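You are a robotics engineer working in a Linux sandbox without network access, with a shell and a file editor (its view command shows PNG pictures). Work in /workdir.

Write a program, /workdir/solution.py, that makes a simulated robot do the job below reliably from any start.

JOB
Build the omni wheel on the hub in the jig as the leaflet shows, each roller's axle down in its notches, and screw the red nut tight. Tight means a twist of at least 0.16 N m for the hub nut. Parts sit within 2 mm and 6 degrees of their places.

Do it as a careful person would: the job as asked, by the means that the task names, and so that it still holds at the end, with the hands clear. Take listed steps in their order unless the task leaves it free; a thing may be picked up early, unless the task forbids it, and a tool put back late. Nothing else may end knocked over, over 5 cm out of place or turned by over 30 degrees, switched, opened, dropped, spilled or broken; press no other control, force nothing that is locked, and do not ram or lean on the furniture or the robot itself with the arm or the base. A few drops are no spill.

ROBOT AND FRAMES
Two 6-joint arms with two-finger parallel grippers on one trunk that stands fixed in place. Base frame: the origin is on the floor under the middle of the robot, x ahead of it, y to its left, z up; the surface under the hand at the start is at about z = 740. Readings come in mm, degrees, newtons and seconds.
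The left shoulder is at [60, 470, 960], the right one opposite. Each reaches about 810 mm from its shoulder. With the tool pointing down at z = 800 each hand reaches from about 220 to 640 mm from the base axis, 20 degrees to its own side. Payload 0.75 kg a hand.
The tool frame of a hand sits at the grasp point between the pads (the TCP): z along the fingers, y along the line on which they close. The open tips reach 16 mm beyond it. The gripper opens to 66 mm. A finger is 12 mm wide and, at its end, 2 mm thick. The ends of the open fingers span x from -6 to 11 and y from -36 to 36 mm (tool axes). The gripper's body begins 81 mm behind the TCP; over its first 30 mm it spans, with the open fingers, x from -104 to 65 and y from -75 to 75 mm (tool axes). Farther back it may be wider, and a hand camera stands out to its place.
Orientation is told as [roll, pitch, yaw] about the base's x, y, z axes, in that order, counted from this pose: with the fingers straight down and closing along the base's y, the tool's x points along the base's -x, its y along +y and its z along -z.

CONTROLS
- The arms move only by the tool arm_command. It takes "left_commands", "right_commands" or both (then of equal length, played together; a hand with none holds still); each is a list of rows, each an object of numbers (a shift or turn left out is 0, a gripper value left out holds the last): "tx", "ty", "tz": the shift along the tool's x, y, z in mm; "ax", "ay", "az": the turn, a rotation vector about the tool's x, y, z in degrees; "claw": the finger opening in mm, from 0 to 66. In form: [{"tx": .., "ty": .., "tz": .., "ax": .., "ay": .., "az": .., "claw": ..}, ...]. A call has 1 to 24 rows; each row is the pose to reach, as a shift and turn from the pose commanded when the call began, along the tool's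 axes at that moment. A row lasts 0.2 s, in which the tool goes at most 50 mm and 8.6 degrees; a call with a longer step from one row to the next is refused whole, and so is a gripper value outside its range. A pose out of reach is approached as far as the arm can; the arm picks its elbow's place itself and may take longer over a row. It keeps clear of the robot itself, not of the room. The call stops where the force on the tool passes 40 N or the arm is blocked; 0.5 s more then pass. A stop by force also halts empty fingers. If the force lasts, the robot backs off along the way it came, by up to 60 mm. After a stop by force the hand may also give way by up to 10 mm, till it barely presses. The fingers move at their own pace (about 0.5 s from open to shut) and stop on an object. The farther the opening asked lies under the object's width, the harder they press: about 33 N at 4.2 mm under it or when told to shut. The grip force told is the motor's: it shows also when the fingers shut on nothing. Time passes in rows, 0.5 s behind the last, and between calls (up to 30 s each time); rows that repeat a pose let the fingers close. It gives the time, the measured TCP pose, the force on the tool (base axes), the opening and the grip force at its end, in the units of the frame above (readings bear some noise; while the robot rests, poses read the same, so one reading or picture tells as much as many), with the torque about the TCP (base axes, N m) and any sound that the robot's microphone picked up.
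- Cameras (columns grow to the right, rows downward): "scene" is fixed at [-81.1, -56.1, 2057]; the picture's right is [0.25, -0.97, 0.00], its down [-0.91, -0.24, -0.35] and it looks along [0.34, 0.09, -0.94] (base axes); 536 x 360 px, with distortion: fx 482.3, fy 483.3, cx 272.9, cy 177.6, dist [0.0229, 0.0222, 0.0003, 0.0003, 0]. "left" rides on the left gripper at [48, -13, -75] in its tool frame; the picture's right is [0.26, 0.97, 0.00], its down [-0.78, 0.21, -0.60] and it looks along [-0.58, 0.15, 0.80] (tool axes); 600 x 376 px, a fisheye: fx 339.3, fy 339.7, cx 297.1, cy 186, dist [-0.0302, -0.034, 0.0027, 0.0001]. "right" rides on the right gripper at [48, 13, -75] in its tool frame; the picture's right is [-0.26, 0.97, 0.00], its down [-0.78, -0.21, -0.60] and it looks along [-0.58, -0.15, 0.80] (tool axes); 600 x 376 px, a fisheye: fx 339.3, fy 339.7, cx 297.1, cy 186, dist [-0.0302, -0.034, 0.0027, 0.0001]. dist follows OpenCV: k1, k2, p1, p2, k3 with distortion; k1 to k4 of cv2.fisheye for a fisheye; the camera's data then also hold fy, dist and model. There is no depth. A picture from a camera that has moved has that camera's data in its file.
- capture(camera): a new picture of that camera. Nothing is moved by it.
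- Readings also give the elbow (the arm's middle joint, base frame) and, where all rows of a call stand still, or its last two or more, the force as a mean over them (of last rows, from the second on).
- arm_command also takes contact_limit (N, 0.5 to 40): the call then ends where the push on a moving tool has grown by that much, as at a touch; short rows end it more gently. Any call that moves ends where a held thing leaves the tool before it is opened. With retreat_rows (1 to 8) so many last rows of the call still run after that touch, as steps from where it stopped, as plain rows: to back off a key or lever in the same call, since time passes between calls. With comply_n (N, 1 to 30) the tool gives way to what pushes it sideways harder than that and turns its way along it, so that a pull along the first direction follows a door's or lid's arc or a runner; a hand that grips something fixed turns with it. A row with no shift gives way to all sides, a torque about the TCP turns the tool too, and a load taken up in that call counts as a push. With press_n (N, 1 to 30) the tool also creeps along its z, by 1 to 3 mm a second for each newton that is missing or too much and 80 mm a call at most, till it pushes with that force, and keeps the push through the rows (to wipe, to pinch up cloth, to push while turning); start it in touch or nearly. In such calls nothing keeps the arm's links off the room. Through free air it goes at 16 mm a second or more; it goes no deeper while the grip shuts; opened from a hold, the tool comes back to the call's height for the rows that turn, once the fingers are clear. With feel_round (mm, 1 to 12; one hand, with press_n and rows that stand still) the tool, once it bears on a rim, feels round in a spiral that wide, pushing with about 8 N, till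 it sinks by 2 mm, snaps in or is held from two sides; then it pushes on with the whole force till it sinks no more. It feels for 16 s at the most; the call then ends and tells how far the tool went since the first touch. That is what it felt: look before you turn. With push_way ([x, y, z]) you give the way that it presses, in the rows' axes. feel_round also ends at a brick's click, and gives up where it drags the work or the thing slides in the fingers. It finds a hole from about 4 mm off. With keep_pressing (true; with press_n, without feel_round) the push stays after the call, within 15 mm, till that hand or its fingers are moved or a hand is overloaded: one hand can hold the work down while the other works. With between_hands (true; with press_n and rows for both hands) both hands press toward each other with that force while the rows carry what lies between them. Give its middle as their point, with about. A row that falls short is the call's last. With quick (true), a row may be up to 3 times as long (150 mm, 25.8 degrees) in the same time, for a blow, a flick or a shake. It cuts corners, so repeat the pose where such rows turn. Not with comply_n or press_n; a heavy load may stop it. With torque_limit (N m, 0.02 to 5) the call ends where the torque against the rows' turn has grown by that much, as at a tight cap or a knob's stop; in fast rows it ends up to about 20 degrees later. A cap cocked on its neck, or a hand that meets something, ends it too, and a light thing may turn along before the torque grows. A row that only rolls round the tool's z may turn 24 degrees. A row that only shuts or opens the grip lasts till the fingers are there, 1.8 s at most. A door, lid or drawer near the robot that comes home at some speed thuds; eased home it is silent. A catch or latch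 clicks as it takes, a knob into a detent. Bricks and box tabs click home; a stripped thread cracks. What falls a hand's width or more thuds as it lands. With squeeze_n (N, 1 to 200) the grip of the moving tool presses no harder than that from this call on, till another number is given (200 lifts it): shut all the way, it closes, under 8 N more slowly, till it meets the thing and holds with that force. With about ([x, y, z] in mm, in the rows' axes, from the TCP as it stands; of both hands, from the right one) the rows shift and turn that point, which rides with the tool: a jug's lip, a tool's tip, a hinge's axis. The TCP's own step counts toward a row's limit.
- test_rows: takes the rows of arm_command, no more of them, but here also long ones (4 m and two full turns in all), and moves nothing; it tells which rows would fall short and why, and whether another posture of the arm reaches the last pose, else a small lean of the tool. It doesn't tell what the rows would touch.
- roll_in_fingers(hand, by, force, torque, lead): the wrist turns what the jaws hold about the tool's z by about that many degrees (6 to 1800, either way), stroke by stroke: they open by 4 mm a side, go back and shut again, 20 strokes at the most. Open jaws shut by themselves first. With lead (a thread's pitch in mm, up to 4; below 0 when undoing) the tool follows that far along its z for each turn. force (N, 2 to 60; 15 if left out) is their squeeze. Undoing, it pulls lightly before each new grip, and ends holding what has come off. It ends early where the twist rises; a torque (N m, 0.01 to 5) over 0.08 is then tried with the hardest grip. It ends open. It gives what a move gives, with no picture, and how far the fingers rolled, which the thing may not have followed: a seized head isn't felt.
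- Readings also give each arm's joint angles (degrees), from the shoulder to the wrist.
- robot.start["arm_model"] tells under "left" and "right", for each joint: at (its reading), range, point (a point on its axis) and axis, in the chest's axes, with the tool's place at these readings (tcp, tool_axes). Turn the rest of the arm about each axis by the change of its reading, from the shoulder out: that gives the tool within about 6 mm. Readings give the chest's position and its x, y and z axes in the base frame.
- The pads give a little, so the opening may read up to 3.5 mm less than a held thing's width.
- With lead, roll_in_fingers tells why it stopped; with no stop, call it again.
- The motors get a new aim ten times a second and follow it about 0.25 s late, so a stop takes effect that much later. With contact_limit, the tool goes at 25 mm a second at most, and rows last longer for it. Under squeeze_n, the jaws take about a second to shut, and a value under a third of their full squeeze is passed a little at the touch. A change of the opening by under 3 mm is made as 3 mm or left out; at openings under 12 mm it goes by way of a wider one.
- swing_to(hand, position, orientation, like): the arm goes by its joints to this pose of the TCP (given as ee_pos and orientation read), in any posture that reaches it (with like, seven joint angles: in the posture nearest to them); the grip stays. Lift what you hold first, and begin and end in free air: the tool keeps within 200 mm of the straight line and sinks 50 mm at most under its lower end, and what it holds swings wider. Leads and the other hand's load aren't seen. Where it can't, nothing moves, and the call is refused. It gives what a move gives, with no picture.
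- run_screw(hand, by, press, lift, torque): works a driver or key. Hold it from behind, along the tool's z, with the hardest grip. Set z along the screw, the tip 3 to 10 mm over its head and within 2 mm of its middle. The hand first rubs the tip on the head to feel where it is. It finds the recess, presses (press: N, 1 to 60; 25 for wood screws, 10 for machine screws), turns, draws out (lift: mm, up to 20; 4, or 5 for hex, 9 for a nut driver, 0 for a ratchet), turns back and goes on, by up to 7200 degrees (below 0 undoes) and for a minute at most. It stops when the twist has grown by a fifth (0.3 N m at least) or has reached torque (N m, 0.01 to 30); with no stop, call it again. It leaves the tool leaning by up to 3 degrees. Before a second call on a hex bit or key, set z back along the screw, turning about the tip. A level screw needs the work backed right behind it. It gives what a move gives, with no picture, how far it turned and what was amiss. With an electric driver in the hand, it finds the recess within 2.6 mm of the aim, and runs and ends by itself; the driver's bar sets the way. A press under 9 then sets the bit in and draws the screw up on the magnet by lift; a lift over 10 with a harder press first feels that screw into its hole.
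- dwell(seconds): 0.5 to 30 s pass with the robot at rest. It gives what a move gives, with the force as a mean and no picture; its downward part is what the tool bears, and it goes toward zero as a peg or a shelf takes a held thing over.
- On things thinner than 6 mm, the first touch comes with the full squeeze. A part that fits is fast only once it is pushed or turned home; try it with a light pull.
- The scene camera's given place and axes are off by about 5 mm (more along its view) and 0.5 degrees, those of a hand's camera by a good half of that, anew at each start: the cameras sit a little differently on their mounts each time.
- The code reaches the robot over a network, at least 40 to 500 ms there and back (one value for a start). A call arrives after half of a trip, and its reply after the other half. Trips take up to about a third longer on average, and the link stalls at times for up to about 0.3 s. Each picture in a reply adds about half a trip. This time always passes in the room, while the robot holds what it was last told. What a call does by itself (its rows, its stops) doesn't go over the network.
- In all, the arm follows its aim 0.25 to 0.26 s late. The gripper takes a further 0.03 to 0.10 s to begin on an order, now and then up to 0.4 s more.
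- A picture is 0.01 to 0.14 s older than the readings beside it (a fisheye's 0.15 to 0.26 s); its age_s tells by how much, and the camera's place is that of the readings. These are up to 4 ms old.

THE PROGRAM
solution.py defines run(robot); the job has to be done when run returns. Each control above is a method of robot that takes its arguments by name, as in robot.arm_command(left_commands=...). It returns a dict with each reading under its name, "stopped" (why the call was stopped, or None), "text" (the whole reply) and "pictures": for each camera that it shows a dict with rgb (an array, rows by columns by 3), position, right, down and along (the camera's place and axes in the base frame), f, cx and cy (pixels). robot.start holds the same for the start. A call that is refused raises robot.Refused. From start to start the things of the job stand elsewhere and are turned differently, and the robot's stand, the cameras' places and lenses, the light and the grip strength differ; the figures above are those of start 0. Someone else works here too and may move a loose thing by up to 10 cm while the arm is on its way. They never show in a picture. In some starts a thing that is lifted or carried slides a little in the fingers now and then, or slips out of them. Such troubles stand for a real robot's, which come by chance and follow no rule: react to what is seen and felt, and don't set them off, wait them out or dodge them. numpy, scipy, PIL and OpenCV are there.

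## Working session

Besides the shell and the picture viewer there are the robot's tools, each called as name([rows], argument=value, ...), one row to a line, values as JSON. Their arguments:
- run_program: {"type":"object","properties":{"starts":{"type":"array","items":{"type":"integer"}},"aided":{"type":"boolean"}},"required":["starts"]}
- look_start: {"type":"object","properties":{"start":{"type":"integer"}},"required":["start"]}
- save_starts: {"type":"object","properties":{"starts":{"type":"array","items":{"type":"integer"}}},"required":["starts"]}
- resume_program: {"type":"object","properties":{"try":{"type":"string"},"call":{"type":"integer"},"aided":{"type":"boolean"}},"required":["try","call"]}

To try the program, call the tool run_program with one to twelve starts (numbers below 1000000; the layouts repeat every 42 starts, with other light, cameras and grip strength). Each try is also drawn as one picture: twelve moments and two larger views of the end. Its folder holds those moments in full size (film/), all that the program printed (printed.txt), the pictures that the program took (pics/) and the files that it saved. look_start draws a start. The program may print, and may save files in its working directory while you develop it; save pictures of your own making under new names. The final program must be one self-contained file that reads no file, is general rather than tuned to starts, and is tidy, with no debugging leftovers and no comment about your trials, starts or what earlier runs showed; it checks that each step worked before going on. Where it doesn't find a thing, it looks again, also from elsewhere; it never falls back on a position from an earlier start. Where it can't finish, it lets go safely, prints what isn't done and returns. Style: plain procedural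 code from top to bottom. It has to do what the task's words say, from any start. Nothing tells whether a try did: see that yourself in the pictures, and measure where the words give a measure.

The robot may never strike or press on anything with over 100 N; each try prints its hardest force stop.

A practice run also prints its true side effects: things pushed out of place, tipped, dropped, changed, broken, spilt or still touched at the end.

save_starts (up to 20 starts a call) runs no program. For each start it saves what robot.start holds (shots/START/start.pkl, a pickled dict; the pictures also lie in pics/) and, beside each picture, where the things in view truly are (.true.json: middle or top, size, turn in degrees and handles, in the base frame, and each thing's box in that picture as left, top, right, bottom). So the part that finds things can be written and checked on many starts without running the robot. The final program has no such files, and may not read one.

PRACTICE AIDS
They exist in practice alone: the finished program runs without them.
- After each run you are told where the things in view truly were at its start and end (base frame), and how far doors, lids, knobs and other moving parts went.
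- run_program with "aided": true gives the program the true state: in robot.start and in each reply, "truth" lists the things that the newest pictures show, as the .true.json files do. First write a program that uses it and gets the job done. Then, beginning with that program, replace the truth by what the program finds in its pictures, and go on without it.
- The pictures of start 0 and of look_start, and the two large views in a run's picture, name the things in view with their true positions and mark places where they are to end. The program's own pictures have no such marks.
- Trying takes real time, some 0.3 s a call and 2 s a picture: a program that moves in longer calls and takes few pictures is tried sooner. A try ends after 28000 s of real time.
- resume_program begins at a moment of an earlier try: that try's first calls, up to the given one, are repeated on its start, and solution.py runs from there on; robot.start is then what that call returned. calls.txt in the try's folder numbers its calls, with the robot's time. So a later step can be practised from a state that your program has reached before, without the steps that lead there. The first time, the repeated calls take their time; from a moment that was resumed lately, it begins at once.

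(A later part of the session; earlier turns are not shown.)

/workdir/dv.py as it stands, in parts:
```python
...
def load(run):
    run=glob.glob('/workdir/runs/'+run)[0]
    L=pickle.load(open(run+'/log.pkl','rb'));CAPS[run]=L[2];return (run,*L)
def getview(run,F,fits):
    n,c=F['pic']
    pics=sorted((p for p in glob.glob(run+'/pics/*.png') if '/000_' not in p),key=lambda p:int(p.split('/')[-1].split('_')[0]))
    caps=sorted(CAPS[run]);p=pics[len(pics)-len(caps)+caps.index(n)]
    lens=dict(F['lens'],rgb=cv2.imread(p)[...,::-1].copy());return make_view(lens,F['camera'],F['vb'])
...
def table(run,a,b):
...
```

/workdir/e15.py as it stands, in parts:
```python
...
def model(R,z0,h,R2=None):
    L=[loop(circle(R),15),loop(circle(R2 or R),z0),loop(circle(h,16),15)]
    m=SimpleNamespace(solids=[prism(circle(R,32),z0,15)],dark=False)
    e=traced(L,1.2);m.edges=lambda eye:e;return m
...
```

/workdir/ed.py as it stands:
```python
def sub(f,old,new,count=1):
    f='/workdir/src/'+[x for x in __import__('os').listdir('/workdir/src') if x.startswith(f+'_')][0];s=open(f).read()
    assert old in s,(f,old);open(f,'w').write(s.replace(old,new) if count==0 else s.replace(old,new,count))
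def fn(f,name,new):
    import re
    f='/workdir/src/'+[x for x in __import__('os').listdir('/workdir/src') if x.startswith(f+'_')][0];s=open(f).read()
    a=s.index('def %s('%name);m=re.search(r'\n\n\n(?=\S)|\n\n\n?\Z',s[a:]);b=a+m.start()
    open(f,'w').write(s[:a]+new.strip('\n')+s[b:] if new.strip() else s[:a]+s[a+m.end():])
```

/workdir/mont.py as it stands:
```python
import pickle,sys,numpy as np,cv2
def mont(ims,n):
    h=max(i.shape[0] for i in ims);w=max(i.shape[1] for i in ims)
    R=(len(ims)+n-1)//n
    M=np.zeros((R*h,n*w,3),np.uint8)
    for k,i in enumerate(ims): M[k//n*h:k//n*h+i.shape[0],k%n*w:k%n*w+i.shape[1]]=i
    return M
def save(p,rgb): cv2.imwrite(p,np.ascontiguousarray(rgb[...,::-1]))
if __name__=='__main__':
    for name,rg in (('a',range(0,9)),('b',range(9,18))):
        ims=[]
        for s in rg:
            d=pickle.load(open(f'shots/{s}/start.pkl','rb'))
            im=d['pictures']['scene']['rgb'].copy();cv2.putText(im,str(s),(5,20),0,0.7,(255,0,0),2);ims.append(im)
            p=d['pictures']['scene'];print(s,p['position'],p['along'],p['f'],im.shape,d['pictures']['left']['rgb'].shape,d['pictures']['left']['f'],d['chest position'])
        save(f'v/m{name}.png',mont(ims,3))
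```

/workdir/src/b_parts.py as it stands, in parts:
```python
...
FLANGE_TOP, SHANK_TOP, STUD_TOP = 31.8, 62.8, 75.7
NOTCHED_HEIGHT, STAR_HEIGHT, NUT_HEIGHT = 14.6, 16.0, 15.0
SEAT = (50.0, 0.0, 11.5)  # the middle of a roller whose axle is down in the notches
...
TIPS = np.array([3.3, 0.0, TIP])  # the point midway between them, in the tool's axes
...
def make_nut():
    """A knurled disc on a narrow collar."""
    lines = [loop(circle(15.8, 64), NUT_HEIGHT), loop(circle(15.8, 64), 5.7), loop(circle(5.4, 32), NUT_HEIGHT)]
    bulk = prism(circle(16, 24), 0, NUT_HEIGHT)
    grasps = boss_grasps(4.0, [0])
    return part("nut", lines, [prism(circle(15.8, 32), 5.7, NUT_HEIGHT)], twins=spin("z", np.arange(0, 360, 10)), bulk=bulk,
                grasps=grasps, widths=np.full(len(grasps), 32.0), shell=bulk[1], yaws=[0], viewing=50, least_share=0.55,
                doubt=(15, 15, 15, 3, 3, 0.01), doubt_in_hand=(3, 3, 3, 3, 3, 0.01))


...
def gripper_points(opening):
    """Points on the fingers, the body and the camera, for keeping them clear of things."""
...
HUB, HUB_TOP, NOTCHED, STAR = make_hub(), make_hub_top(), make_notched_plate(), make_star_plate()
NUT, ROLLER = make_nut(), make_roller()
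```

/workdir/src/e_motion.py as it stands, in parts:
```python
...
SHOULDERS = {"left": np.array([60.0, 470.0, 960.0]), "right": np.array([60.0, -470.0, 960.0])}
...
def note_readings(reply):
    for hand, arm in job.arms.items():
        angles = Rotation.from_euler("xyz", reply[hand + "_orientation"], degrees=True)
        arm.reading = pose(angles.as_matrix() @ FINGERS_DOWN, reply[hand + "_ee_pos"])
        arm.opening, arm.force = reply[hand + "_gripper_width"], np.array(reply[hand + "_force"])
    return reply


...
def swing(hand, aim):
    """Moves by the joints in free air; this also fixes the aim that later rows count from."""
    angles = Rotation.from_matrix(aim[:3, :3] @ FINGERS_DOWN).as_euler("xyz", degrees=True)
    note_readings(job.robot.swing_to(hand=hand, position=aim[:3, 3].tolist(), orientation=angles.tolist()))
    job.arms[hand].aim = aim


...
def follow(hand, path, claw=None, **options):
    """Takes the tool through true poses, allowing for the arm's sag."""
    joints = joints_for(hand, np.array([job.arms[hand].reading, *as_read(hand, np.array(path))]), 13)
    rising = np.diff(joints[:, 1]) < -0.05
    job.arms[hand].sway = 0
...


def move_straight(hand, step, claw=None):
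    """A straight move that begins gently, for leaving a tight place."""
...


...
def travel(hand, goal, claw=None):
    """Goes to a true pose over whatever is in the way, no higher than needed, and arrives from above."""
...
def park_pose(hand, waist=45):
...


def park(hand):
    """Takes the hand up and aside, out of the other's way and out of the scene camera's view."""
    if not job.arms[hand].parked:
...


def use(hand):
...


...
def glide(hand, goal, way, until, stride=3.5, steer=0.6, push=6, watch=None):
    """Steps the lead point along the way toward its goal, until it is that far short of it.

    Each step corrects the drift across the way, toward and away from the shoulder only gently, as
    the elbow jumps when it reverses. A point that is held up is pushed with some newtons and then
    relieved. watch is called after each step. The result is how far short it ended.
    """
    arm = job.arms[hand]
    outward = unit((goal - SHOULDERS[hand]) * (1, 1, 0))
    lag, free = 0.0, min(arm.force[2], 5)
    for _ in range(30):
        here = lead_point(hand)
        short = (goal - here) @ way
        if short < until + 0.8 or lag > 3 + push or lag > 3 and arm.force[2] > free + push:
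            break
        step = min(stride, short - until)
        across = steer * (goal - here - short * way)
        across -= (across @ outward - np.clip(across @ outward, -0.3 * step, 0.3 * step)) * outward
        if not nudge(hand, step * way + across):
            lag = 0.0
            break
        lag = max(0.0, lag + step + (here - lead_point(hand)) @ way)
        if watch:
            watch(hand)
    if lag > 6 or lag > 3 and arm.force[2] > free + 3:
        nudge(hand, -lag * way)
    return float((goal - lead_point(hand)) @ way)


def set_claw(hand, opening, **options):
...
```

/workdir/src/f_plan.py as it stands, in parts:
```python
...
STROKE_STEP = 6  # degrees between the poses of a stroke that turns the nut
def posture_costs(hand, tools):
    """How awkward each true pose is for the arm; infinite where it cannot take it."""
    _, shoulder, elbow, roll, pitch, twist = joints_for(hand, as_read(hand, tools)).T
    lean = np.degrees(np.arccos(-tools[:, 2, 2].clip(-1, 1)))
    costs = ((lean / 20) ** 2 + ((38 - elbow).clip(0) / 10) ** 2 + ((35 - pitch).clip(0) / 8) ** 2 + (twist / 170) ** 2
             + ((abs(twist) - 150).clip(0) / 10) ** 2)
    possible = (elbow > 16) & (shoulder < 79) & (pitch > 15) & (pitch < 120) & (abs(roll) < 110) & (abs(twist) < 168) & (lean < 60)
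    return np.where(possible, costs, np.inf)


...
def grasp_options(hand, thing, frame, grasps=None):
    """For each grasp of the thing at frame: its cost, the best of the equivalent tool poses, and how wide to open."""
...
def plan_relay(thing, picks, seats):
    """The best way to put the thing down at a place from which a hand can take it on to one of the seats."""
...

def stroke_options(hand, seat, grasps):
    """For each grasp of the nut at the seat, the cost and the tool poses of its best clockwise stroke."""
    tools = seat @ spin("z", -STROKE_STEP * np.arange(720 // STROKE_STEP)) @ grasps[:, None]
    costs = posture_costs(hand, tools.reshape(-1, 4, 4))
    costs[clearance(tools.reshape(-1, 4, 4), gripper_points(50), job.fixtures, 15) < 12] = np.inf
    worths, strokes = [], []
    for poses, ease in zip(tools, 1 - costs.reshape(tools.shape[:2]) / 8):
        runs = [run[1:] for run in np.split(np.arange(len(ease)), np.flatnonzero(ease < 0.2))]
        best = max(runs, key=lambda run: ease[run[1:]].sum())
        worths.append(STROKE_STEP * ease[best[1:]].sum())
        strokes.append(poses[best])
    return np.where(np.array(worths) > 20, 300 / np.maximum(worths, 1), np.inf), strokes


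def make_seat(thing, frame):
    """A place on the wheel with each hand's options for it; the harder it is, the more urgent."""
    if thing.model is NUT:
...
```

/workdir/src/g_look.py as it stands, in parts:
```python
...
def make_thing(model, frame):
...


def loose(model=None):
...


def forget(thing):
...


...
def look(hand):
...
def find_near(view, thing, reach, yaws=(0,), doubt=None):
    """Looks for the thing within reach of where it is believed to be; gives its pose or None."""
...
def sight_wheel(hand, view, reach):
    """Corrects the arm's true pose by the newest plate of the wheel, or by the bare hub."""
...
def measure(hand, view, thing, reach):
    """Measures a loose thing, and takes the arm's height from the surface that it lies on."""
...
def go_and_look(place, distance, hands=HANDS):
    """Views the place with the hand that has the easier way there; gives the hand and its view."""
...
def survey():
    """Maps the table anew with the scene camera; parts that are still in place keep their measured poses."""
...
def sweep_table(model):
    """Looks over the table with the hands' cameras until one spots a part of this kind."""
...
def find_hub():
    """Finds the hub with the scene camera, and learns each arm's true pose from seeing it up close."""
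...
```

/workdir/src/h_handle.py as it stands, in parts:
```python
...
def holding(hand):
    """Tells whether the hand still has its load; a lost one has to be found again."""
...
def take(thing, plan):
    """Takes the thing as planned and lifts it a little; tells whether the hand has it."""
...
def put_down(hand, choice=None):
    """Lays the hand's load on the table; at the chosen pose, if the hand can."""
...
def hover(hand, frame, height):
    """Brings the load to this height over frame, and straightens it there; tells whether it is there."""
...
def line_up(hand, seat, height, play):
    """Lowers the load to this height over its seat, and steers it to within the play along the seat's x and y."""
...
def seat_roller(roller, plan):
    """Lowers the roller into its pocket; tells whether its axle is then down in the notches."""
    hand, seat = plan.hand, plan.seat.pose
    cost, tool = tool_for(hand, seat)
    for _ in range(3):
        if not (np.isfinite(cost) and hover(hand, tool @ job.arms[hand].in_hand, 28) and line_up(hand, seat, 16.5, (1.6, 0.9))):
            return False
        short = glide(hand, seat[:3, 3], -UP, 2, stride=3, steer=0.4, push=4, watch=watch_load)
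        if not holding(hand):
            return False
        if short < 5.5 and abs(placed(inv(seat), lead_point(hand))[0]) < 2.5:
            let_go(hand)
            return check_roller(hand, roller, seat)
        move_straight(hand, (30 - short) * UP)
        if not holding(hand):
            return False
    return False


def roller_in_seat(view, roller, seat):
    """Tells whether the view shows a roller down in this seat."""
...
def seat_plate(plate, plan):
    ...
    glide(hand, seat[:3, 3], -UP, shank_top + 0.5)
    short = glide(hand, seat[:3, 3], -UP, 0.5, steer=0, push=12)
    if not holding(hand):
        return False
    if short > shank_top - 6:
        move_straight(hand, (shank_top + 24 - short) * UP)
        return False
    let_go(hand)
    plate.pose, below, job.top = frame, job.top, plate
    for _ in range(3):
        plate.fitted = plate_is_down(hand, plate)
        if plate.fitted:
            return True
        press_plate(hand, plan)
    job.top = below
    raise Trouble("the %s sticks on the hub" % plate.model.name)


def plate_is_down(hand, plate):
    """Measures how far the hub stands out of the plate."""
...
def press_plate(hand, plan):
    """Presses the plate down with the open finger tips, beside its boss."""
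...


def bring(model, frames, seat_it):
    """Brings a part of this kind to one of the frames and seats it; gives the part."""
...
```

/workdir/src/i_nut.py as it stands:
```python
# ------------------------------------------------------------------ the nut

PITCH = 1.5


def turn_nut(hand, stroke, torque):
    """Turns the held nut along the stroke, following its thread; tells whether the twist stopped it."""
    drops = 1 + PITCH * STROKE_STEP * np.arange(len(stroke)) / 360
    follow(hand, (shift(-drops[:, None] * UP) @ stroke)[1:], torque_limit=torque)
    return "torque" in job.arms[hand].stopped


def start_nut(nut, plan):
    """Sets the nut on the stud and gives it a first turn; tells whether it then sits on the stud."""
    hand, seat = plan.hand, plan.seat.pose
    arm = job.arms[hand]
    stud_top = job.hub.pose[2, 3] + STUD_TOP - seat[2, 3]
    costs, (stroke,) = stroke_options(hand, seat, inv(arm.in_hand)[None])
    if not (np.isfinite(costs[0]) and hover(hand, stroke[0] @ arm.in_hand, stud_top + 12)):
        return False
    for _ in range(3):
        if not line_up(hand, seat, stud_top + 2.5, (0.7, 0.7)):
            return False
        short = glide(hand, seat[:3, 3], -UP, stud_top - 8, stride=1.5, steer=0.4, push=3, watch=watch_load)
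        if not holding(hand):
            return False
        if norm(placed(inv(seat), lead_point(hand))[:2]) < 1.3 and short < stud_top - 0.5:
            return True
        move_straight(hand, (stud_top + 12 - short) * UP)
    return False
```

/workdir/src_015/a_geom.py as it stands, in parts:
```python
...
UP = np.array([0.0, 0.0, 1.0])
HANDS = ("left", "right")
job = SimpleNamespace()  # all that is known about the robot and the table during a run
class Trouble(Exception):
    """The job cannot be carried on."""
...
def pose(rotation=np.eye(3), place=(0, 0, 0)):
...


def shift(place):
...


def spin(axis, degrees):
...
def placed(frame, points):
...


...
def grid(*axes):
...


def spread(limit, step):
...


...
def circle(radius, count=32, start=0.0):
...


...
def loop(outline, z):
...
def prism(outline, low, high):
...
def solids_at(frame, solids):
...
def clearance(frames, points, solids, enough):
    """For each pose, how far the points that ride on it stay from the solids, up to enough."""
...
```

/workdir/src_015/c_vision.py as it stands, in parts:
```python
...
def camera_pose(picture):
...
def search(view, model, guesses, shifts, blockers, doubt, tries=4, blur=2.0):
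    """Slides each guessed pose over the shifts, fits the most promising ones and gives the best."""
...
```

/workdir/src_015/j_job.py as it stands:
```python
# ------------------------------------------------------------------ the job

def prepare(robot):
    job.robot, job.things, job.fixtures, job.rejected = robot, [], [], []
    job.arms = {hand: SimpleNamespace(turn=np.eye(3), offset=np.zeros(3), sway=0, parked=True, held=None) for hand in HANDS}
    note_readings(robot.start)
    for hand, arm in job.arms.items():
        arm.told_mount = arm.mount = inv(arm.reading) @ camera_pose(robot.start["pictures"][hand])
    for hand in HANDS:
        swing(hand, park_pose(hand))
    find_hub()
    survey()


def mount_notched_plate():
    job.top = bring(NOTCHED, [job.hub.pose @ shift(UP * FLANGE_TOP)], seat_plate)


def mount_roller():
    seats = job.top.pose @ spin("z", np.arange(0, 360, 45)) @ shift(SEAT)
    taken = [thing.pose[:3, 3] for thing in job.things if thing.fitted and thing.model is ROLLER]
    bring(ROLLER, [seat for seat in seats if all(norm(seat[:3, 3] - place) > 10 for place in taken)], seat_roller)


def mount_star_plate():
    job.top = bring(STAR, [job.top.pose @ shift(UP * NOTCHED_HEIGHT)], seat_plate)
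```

```bash
cd /workdir && python3 - <<'E'
from ed import *
sub('b','14.6, 16.0, 15.0','14.6, 16.0, 14.5')
sub('b','''loop(circle(15.8, 64), NUT_HEIGHT), loop(circle(15.8, 64), 5.7), loop(circle(5.4, 32), NUT_HEIGHT)''','''loop(circle(16, 64), NUT_HEIGHT), loop(circle(16, 64), 5.1), loop(circle(5.45, 32), NUT_HEIGHT)''')
sub('b','prism(circle(15.8, 32), 5.7, NUT_HEIGHT)','prism(circle(16, 32), 5.1, NUT_HEIGHT)')
sub('f','((38 - elbow).clip(0) / 10)','((42 - elbow).clip(0) / 10)')
sub('e','lag, free = 0.0, min(arm.force[2], 5)','lag, free = 0.0, max(arm.force[2], 3)')
fn('f','stroke_options','''
def stroke_options(hand, seat, grasps):
    """For each grasp of the nut at the seat, the cost and the tool poses of its best clockwise stroke.

    A good stroke begins in an easy posture and runs on for long.
    """
    tools = seat @ spin("z", -np.arange(0, 720, STROKE_STEP)) @ grasps[:, None]
    posture = posture_costs(hand, tools.reshape(-1, 4, 4))
    posture[clearance(tools.reshape(-1, 4, 4), gripper_points(50), job.fixtures, 15) < 12] = np.inf
    posture = posture.reshape(tools.shape[:2])
    ahead = np.zeros(posture.shape, int)
    for index in range(ahead.shape[1] - 2, -1, -1):
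        ahead[:, index] = (ahead[:, index + 1] + 1) * (posture[:, index + 1] < 7.5)
    costs = np.where(ahead > 4, 0.6 * posture + 400 / (STROKE_STEP * ahead + 1), np.inf)
    return costs.min(1), [poses[first:first + count[first] + 1] for poses, count, first in zip(tools, ahead, costs.argmin(1))]
''')
fn('g','locate','''
def examine(thing, distance):
    """Measures a part that the scene camera spotted, and its neighbours; a part that is not there is forgotten."""
    hand, view = go_and_look(thing.pose[:3, 3], distance)
    if not (hand and measure(hand, view, thing, 30)):
        job.rejected.append(thing.pose[:3, 3])
        forget(thing)
        return False
    for other in loose():
        if not other.measured and norm(other.pose[:2, 3] - thing.pose[:2, 3]) < 95:
            seen = find_near(view, other, 22, other.model.yaws)
            if seen is not None and abs(seen[2, 3] - other.pose[2, 3]) < 5:
                other.pose, other.measured = shift(UP * (other.pose[2, 3] - seen[2, 3])) @ seen, True
    return True


def locate(model):
    """A loose part of this kind that a hand's camera has measured."""
    for attempt in range(12):
        if attempt or not loose(model):
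            survey()
        if not loose(model):
            sweep_table(model)
        if not loose(model):
            break
        thing = loose(model)[0]
        if thing.measured or examine(thing, model.viewing + 25 * (attempt % 2)):
            return thing
    raise Trouble("no loose %s was found" % model.name)
''')
open('src/i_nut.py','w').write('''# ------------------------------------------------------------------ the nut

PITCH = 1.5
TWIST = 0.28  # N m at which the nut counts as tight, with a good margin


def turn_nut(hand, stroke):
    """Turns the held nut along the stroke and lets go; tells whether the twist stopped it."""
    set_claw(hand, 0, squeeze_n=200)
    drops = 1 + PITCH * STROKE_STEP * np.arange(len(stroke)) / 360
    follow(hand, (shift(-drops[:, None] * UP) @ stroke)[1:], torque_limit=TWIST)
    stopped = "torque" in job.arms[hand].stopped
    set_claw(hand, 50)
    job.arms[hand].held = None
    move_straight(hand, 20 * UP)
    return stopped


def sight_nut(hand, nut, seat):
    """Measures how high the nut stands on the stud; tells whether it is there."""
    view = look(hand)
    if not sight_wheel(hand, view, 12):
        return False
    seen = search(view, NUT, [nut.pose], grid([0], [0], spread(6, 1)), [], (0.3, 0.3, 5, 1, 1, 0.01), tries=1, blur=1.2)
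    if seen.share > 0.5 and norm((seen.pose - seat)[:2, 3]) < 1.5:
        nut.pose = shift(UP * (seen.pose - seat)[2, 3]) @ seat
        return True
    return False


def start_nut(nut, plan):
    """Sets the nut on the stud and gives it a first turn; tells whether it got that far."""
    hand, seat = plan.hand, plan.seat.pose
    arm = job.arms[hand]
    stud_top = job.hub.pose[2, 3] + STUD_TOP - seat[2, 3]
    arm.turn, arm.offset = arm.at_wheel
    for _ in range(4):
        costs, (stroke,) = stroke_options(hand, shift(UP * (stud_top - 3.5)) @ seat, inv(arm.in_hand)[None])
        if not (holding(hand) and np.isfinite(costs[0])):
            return False
        if hover(hand, stroke[0] @ arm.in_hand, 16) and line_up(hand, seat, stud_top + 2, (0.8, 0.8)):
            short = glide(hand, seat[:3, 3], -UP, stud_top - 8, stride=1.5, steer=0.4, push=2, watch=watch_load)
            if holding(hand) and norm((arm.held.pose - seat)[:2, 3]) < 1.5 and short < stud_top - 1.5:
                nut.pose = shift(UP * short) @ seat
                turn_nut(hand, stroke)
                return True
            move_straight(hand, 18 * UP)
    return False


def screw_nut(nut, seat):
    """Screws the nut down until the twist stops two strokes in a row; tells whether it stayed on the stud."""
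    stops = 0
    for _ in range(60):
        options = {hand: stroke_options(hand, nut.pose, NUT.grasps) for hand in HANDS}
        hand = min(HANDS, key=lambda hand: options[hand][0].min() + job.arms[hand].parked)
        arm, (costs, strokes) = job.arms[hand], options[hand]
        stroke = inv(nut.pose) @ strokes[costs.argmin()]
        use(hand)
        arm.turn, arm.offset = arm.at_wheel
        for height in (18, 35, None):
            if not height:
                return False
            travel(hand, shift(UP * height) @ nut.pose @ stroke[0], 50)
            if sight_nut(hand, nut, seat):
                break
        down = (nut.pose - seat)[2, 3] < 1
        if stops >= 2 and down:
            return True
        if stops >= 5:
            break
        stroke = nut.pose @ stroke
        if abs(glide(hand, placed(stroke[0], TIPS), -UP, 0.5, stride=4)) < 3:
            stops = (stops + 1) * turn_nut(hand, stroke)
        else:
            move_straight(hand, 20 * UP)
    raise Trouble("the nut would not screw down")


''')
open('src/j_job.py','w').write('''# ------------------------------------------------------------------ the job

def prepare(robot):
    job.robot, job.things, job.fixtures, job.rejected = robot, [], [], []
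    job.arms = {hand: SimpleNamespace(turn=np.eye(3), offset=np.zeros(3), sway=0, parked=True, held=None) for hand in HANDS}
    note_readings(robot.start)
    for hand, arm in job.arms.items():
        arm.told_mount = arm.mount = inv(arm.reading) @ camera_pose(robot.start["pictures"][hand])
    for hand in HANDS:
        swing(hand, park_pose(hand))
    find_hub()
    survey()


def pockets(plate):
    return plate.pose @ spin("z", np.arange(0, 360, 45)) @ shift(SEAT)


def fetch_from_behind_hub(roller):
    """Moves the roller to a better place if the wheel is going to put it out of reach."""
    wheel = make_thing(NOTCHED, job.hub.pose @ shift(UP * FLANGE_TOP))
    wheel.measured = wheel.fitted = True
    for _ in range(3):
        if not (roller.measured or examine(roller, ROLLER.viewing)):
            return
        picks = {hand: grasp_options(hand, roller, roller.pose) for hand in HANDS}
        job.things.append(wheel)
        later = min(grasp_options(hand, roller, roller.pose)[0].min() for hand in HANDS)
        hindered = later > 4 + min(costs.min() for costs, _, _ in picks.values())
        plan = hindered and plan_relay(roller, picks, [make_seat(roller, frame) for frame in pockets(wheel)])
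        forget(wheel)
        if not (plan and np.isfinite(plan.cost)):
            return
        if take(roller, plan):
            put_down(plan.hand, plan.spot)
            return


def mount_notched_plate():
    for roller in loose(ROLLER):
        place = roller.pose[:3, 3]
        if norm(place - job.hub.pose[:3, 3]) < 160 and min(norm((place - SHOULDERS[hand])[:2]) for hand in HANDS) > 650:
            fetch_from_behind_hub(roller)
    bring(NOTCHED, [job.hub.pose @ shift(UP * FLANGE_TOP)], seat_plate)


def fitted_rollers():
    return [thing for thing in job.things if thing.fitted and thing.model is ROLLER]


def mount_roller():
    empty = [seat for seat in pockets(job.top) if all(norm(seat - roller.pose) > 10 for roller in fitted_rollers())]
    bring(ROLLER, empty, seat_roller)


def inspect_rollers():
    """Looks the wheel over; tells whether all eight rollers are down in their notches."""
    hand, view = go_and_look(job.top.pose[:3, 3], 85)
    seen = sight_wheel(hand, view, 16)
    for roller in [roller for roller in fitted_rollers() if not (seen and roller_in_seat(view, roller, roller.pose))]:
        check_roller(*go_and_look(roller.pose[:3, 3], 50), roller, roller.pose)
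    return len(fitted_rollers()) == 8


def mount_rollers():
    for _ in range(14):
        if len(fitted_rollers()) == 8 and inspect_rollers():
            return
        mount_roller()
    raise Trouble("the rollers would not stay in their notches")


def mount_star_plate():
    bring(STAR, [job.top.pose @ shift(UP * NOTCHED_HEIGHT)], seat_plate)


def mount_nut():
    seat = job.top.pose @ shift(UP * STAR_HEIGHT)
    for _ in range(3):
        nut = bring(NUT, [seat], start_nut)
        if screw_nut(nut, seat):
            return
        nut.pose = shift(UP * -8) @ seat
        seek_on_wheel(*go_and_look(seat[:3, 3], 70), nut)
    raise Trouble("the nut would not stay on the stud")


def clear_hands():
    """Lays down what the hands still hold and parks them."""
    for hand in HANDS:
        if holding(hand):
            put_down(hand)
        park(hand)


def run(robot):
    steps = [("the notched plate", mount_notched_plate), ("the rollers", mount_rollers),
             ("the star plate", mount_star_plate), ("the nut", mount_nut)]
    try:
        prepare(robot)
        while steps:
            steps[0][1]()
            steps.pop(0)
        print("The wheel is built and its nut is tight.")
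    except (Trouble, robot.Refused) as trouble:
        print("Stopped: %s. Not done: %s." % (trouble, ", ".join(name for name, _ in steps)))
    try:
        clear_hands()
    except (Trouble, robot.Refused) as trouble:
        print("The hands could not be cleared: %s." % trouble)
''')
fn('h','check_roller','''
def seek_on_wheel(hand, view, thing):
    """Notes where on the wheel a part has fallen; one that is not there has to be found on the table."""
    thing.fitted = False
    thing.pose = find_near(view, thing, 44, thing.model.yaws) if sight_wheel(hand, view, 16) else None
    if thing.pose is None:
        forget(thing)


def check_roller(hand, view, roller, seat):
    """Looks, if need be from several places, whether the roller is in its seat; if not, notes where it is."""
    for distance in (45, 70, None):
        roller.fitted = sight_wheel(hand, view, 12) and roller_in_seat(view, roller, seat)
        if roller.fitted:
            return True
        if distance:
            hand, view = go_and_look(seat[:3, 3], distance)
    roller.pose = shift(UP * 6) @ seat
    seek_on_wheel(hand, view, roller)
    return False
''')
sub('h','return check_roller(hand, roller, seat)','return check_roller(hand, look(hand), roller, seat)')
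sub('h','''    plate.pose, below, job.top = frame, job.top, plate
    for _ in range(3):
        plate.fitted = plate_is_down(hand, plate)
        if plate.fitted:
            return True
        press_plate(hand, plan)
    job.top = below
''','''    plate.pose, plate.fitted, job.top = frame, True, plate
    for _ in range(3):
        if plate_is_down(hand, plate):
            return True
        press_plate(hand, plan)
''')
E
cat > e17.py <<'E'
from dv import *
res=[]
for run in sys.argv[1:]:
    run,fits,_,_=load(run);L=open(run+'/log.txt').read().split('\n')
    import re
    ck=[(int(l.split()[0]),np.array(re.findall(r'<\[([^\]]*)\]',l)[0].split(),float),l.endswith('True')) for l in L if 'check_roller' in l]
    Fs=[F for F in fits if F['model']=='notched plate' and F['guess'][2,3]>765 and F['share']>.7 and F['pic'][0]>ck[0][0]-20][::3]
    for Pl in Fs:
        v=getview(run,Pl,fits);pl=Pl['pose'];k=Pl['pic'][0]
        if any(F['pic'][0]==k and F['model']=='roller' and k not in [c[0] for c in ck] for F in fits): continue
        for a in range(0,360,45):
            seat=pl@spin('z',a)@shift(SEAT);nom=(Pl['guess']@spin('z',a)@shift(SEAT))[:3,3]
            occ=any(c[0]<=k and norm(c[1]-nom)<8 for c in ck)
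            r=search(v,ROLLER,[seat],grid(spread(4,1),[0],spread(6,2))@seat[:3,:3].T,solids_at(pl,NOTCHED.solids)+solids_at(pl@shift(UP*-31.8),HUB.solids),(2,.02,3,.1,.01,.5),tries=2,blur=1.2)
            e=(inv(seat)@r.pose)[:3,3];res.append((occ,r.count,r.share,*e))
res=np.array(res)
for o in (0,1):
    x=res[res[:,0]==o];ok=(x[:,2]>.45)&(x[:,1]>12)&(abs(x[:,3])<3)&(abs(x[:,5])<2.8);print(o,len(x),'pass',ok.sum())
    print(x[ok] if o==0 else x[~ok&(x[:,1]>0)])
    if o: print(np.percentile(x[ok],[2,10,50,90,98],0))
E
python3 e17.py 015_start0 015_start4 015_start19
```

```text
0 84 pass 7
[[ 0.   28.    0.58 -0.56  0.    2.55]
 [ 0.   24.    0.49  0.28  0.    1.04]
 [ 0.   24.    0.5  -0.06  0.    0.72]
 [ 0.   29.    0.59  0.01  0.    1.49]
 [ 0.   32.    0.67  0.06 -0.    1.61]
 [ 0.   36.    0.73 -0.17 -0.    1.02]
 [ 0.   15.    0.48  1.99 -0.   -1.73]]
1 76 pass 46
[[ 1.    5.    0.29 -4.03  0.   -1.03]
 [ 1.   26.    0.79  1.37 -0.    7.14]
 [ 1.   15.    0.38  3.97  0.    7.98]
 [ 1.   11.    0.48 -4.25  0.    4.85]
 [ 1.    5.    0.33  4.05  0.   -2.12]
 [ 1.    5.    0.36 -3.31 -0.   -1.99]
 [ 1.   23.    0.56 -0.72  0.    3.12]
 [ 1.    8.    0.25 -3.88 -0.   -3.06]
 [ 1.   11.    0.44 -4.84  0.    1.65]
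 [ 1.   30.    0.61 -0.15 -0.    3.6 ]
 [ 1.    7.    0.47 -4.17 -0.    3.41]
 [ 1.   12.    0.57 -3.64  0.   -2.7 ]
 [ 1.   10.    0.4  -3.56 -0.   -1.85]
 [ 1.   12.    0.55 -5.02  0.   -4.7 ]]
[[ 1.   13.9   0.54 -0.66 -0.   -0.57]
 [ 1.   15.    0.59 -0.55 -0.   -0.22]
 [ 1.   29.5   0.8  -0.16  0.    0.81]
 [ 1.   41.    0.98  0.4   0.    1.64]
 [ 1.   44.1   1.    0.97  0.    1.88]]
```

```bash
cd /workdir && ls && wc -l src/* && cat mk.py && cat extra_base.py && cat src/z_dev.py
```

```text
body.py
dv.py
e1.py
e10.py
e11.py
e12.py
e13.py
e14.py
e15.py
e16.py
e17.py
e2.py
e3.py
e4.py
e5.py
e6.py
e7.py
e8.py
e9.py
ed.py
errs.pkl
extra.py
extra_base.py
kin.py
lib0.py
mk.py
mont.py
pics
runs
shots
solution.py
src
src_015
start0
stats.py
t1.py
t2.py
t3.py
t4.py
t5.py
t6.py
v
vis0.py
  143 src/a_geom.py
  169 src/b_parts.py
  123 src/c_vision.py
  116 src/d_survey.py
  206 src/e_motion.py
  130 src/f_plan.py
  203 src/g_look.py
  244 src/h_handle.py
   79 src/i_nut.py
  110 src/j_job.py
   77 src/z_dev.py
 1600 total
# python3 mk.py first last [checkpoint file]  -> development solution.py
import glob,sys,base64,zlib,os
src=''.join(open(f).read() for f in sorted(glob.glob('src/[a-y]_*.py')))
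first,last=int(sys.argv[1]),int(sys.argv[2])
ck=base64.b64encode(zlib.compress(open(sys.argv[3],'rb').read())).decode() if len(sys.argv)>3 else ''
pre=[n for n in 'calibrate locate take put_down hover seat_roller rehearse seat_plate survey sweep_table let_go screw_nut start_nut'.split() if 'def %s('%n in src]
post=[n for n in 'plan_move glide set_claw check_roller move_straight stroke_nut'.split() if 'def %s('%n in src]
src+='WRAP_PRE=%r\nWRAP_POST=%r\n'%(pre,post)+open('src/z_dev.py').read()
src+=open('extra.py').read() if os.path.exists('extra.py') else ''
src+='''
def body(robot):
    steps=[lambda:prepare(robot),mount_notched_plate]+[mount_roller]*8+[mount_star_plate,lambda:mount_nut()]
    if %r: restore(robot,%r)
    for k in range(%d,%d):
        steps[k]();checkpoint(k+1)
    if 'after' in globals(): after()
def run(robot): dev_run(robot,body)
'''%(bool(ck),ck,first,last)
open('solution.py','w').write(src)
_sr=seat_roller
def seat_roller(roller,plan):
    D.seat=plan.seat.pose
    try: return _sr(roller,plan)
    finally: D.seat=None
_lg=let_go
def let_go(hand,*a):
    arm=job.arms[hand]
    if getattr(D,'seat',None) is not None:
        v=look(hand);sight_wheel(hand,v,4);e=inv(D.seat)@arm.held.pose
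        P('RELEASE',e[:3,3],'axle',np.degrees(e[[0,2],1]),'inhand',arm.in_hand[:3,3])
    return _lg(hand,*a)
# ---- development wrapper
import pickle,sys,time,traceback,types,os,base64
np.set_printoptions(suppress=True,linewidth=200,precision=1)
MODELS={m.name:m for m in (HUB,NOTCHED,STAR,NUT,ROLLER)}
D=SimpleNamespace(n=0,t=0,fits=[],depth=0,pic=None,moves=[],out=open('log.txt','w'),truth={})
def P(*a):
    print('%4d %5.0f '%(D.n,D.t)+' '*D.depth+' '.join(str(x) for x in a),file=D.out,flush=True)
class Rob:
    def __init__(s,r): s.r=r;s.start=r.start;s.Refused=r.Refused
    def __getattr__(s,k):
        def f(**kw):
            D.n+=1
            r=getattr(s.r,k)(**kw);D.t=r.get('time_s',D.t)
            if k=='capture':
                D.pic=(D.n,kw['camera']);D.truth[D.n]=r.get('truth')
            else:
                h=kw.get('hand') or ('left' if 'left_commands' in kw else 'right')
                D.moves.append((D.n,k,kw,{a:b for a,b in r.items() if a not in('pictures','truth')}))
                odd=[l for l in r['text'].split('\n') if not l.startswith(('left','right','time_s','chest','stop')) and l.strip()]
                if r['stopped'] or any(w in r['text'] for w in('out of reach','thud','click','crack','sound')): P('!!',k,r['stopped'],str(odd)[:400])
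            return r
        return f
def short(x):
    if isinstance(x,np.ndarray) and x.shape==(4,4): return '<%s y%.1f t%.1f>'%(x[:3,3],np.degrees(np.arctan2(x[1,0],x[0,0])),np.degrees(np.arccos(min(1,abs(x[2,2])))))
    if isinstance(x,SimpleNamespace):
        if hasattr(x,'model'): return x.model.name+(str(x.pose[:3,3].round()) if x.pose is not None else '')
        if hasattr(x,'cost'): return 'plan(%s %.1f g%d %s)'%(x.hand,x.cost,x.grasp,x.seat and short(x.seat.pose))
        return getattr(x,'name','.')
    if isinstance(x,(list,tuple)): return '['+' '.join(short(y) for y in x[:2])+']' if len(x)<3 else '[%d]'%len(x)
    if isinstance(x,float): return '%.1f'%x
    return getattr(x,'__name__',None) or (str(x) if np.size(x)<4 else '..')
def wrap(name,pre=True):
    f=globals()[name]
    def g(*a,**k):
        if pre: P(name,*map(short,a))
        D.depth+=1
        try: r=f(*a,**k)
        finally: D.depth-=1
        if not pre: P(name,*map(short,a),'->',short(r))
        elif r is not None: P('->',short(r))
        return r
    globals()[name]=g
_search=search
def search(view,model,guesses,shifts,blockers,doubt,**k):
    r=_search(view,model,guesses,shifts,blockers,doubt,**k)
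    if D.pic[1]!='scene':
        g=min(guesses,key=lambda g:norm(turn_between(g,r.pose)));e=inv(g)@r.pose
        P('fit',model.name,'#%d'%D.pic[0],r.count,'%.2f'%r.share,'d',r.pose[:3,3]-g[:3,3],'own',e[:3,3],'rot',turn_between(np.eye(4),e))
        D.fits.append(dict(pic=D.pic,lens={a:b for a,b in view.lens.items() if a!='rgb'},camera=view.camera,vb=view.blockers,blockers=[(p.astype(np.float32),c[:0]) for p,c in blockers],model=model.name,guess=g,pose=r.pose,share=r.share,count=r.count,doubt=doubt))
    return r
_nudge=nudge
def nudge(hand,step):
    a=tool_now(hand);r=_nudge(hand,step);b=tool_now(hand)
    P('nudge',step,'got',(b-a)[:3,3],'F',job.arms[hand].force[2],'off',(inv(D.seat)@b@job.arms[hand].in_hand)[:3,3] if getattr(D,'seat',None) is not None and job.arms[hand].held else '');return r
_travel=travel
def travel(hand,goal,*a,**k):
    r=_travel(hand,goal,*a,**k);b=tool_now(hand)
    P('travel',hand,short(goal),'err',(b-goal)[:3,3],turn_between(goal,b),'j',joints_for(hand,job.arms[hand].reading).round(),r);return r
for n in WRAP_PRE: wrap(n)
for n in WRAP_POST: wrap(n,False)
class Pk(pickle.Pickler):
    def persistent_id(s,o):
        if o is job.robot: return 'robot'
        for k,m in MODELS.items():
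            if o is m: return k
class Un(pickle.Unpickler):
    def persistent_load(s,k): return MODELS.get(k)
def checkpoint(k):
    with open('ck%d.pkl'%k,'wb') as f: Pk(f).dump((D.n,vars(job)))
    P('=== checkpoint',k);print('ck',k,'call',D.n,'t',round(D.t))
def restore(robot,data):
    import io,zlib
    D.n,v=Un(io.BytesIO(zlib.decompress(base64.b64decode(data)))).load();vars(job).update(v);job.robot=robot
def dev_run(robot,body):
    try: body(Rob(robot))
    except Exception: P(traceback.format_exc());print(traceback.format_exc()[-700:])
    finally: pickle.dump((D.fits,D.moves,D.truth),open('log.pkl','wb'))
```

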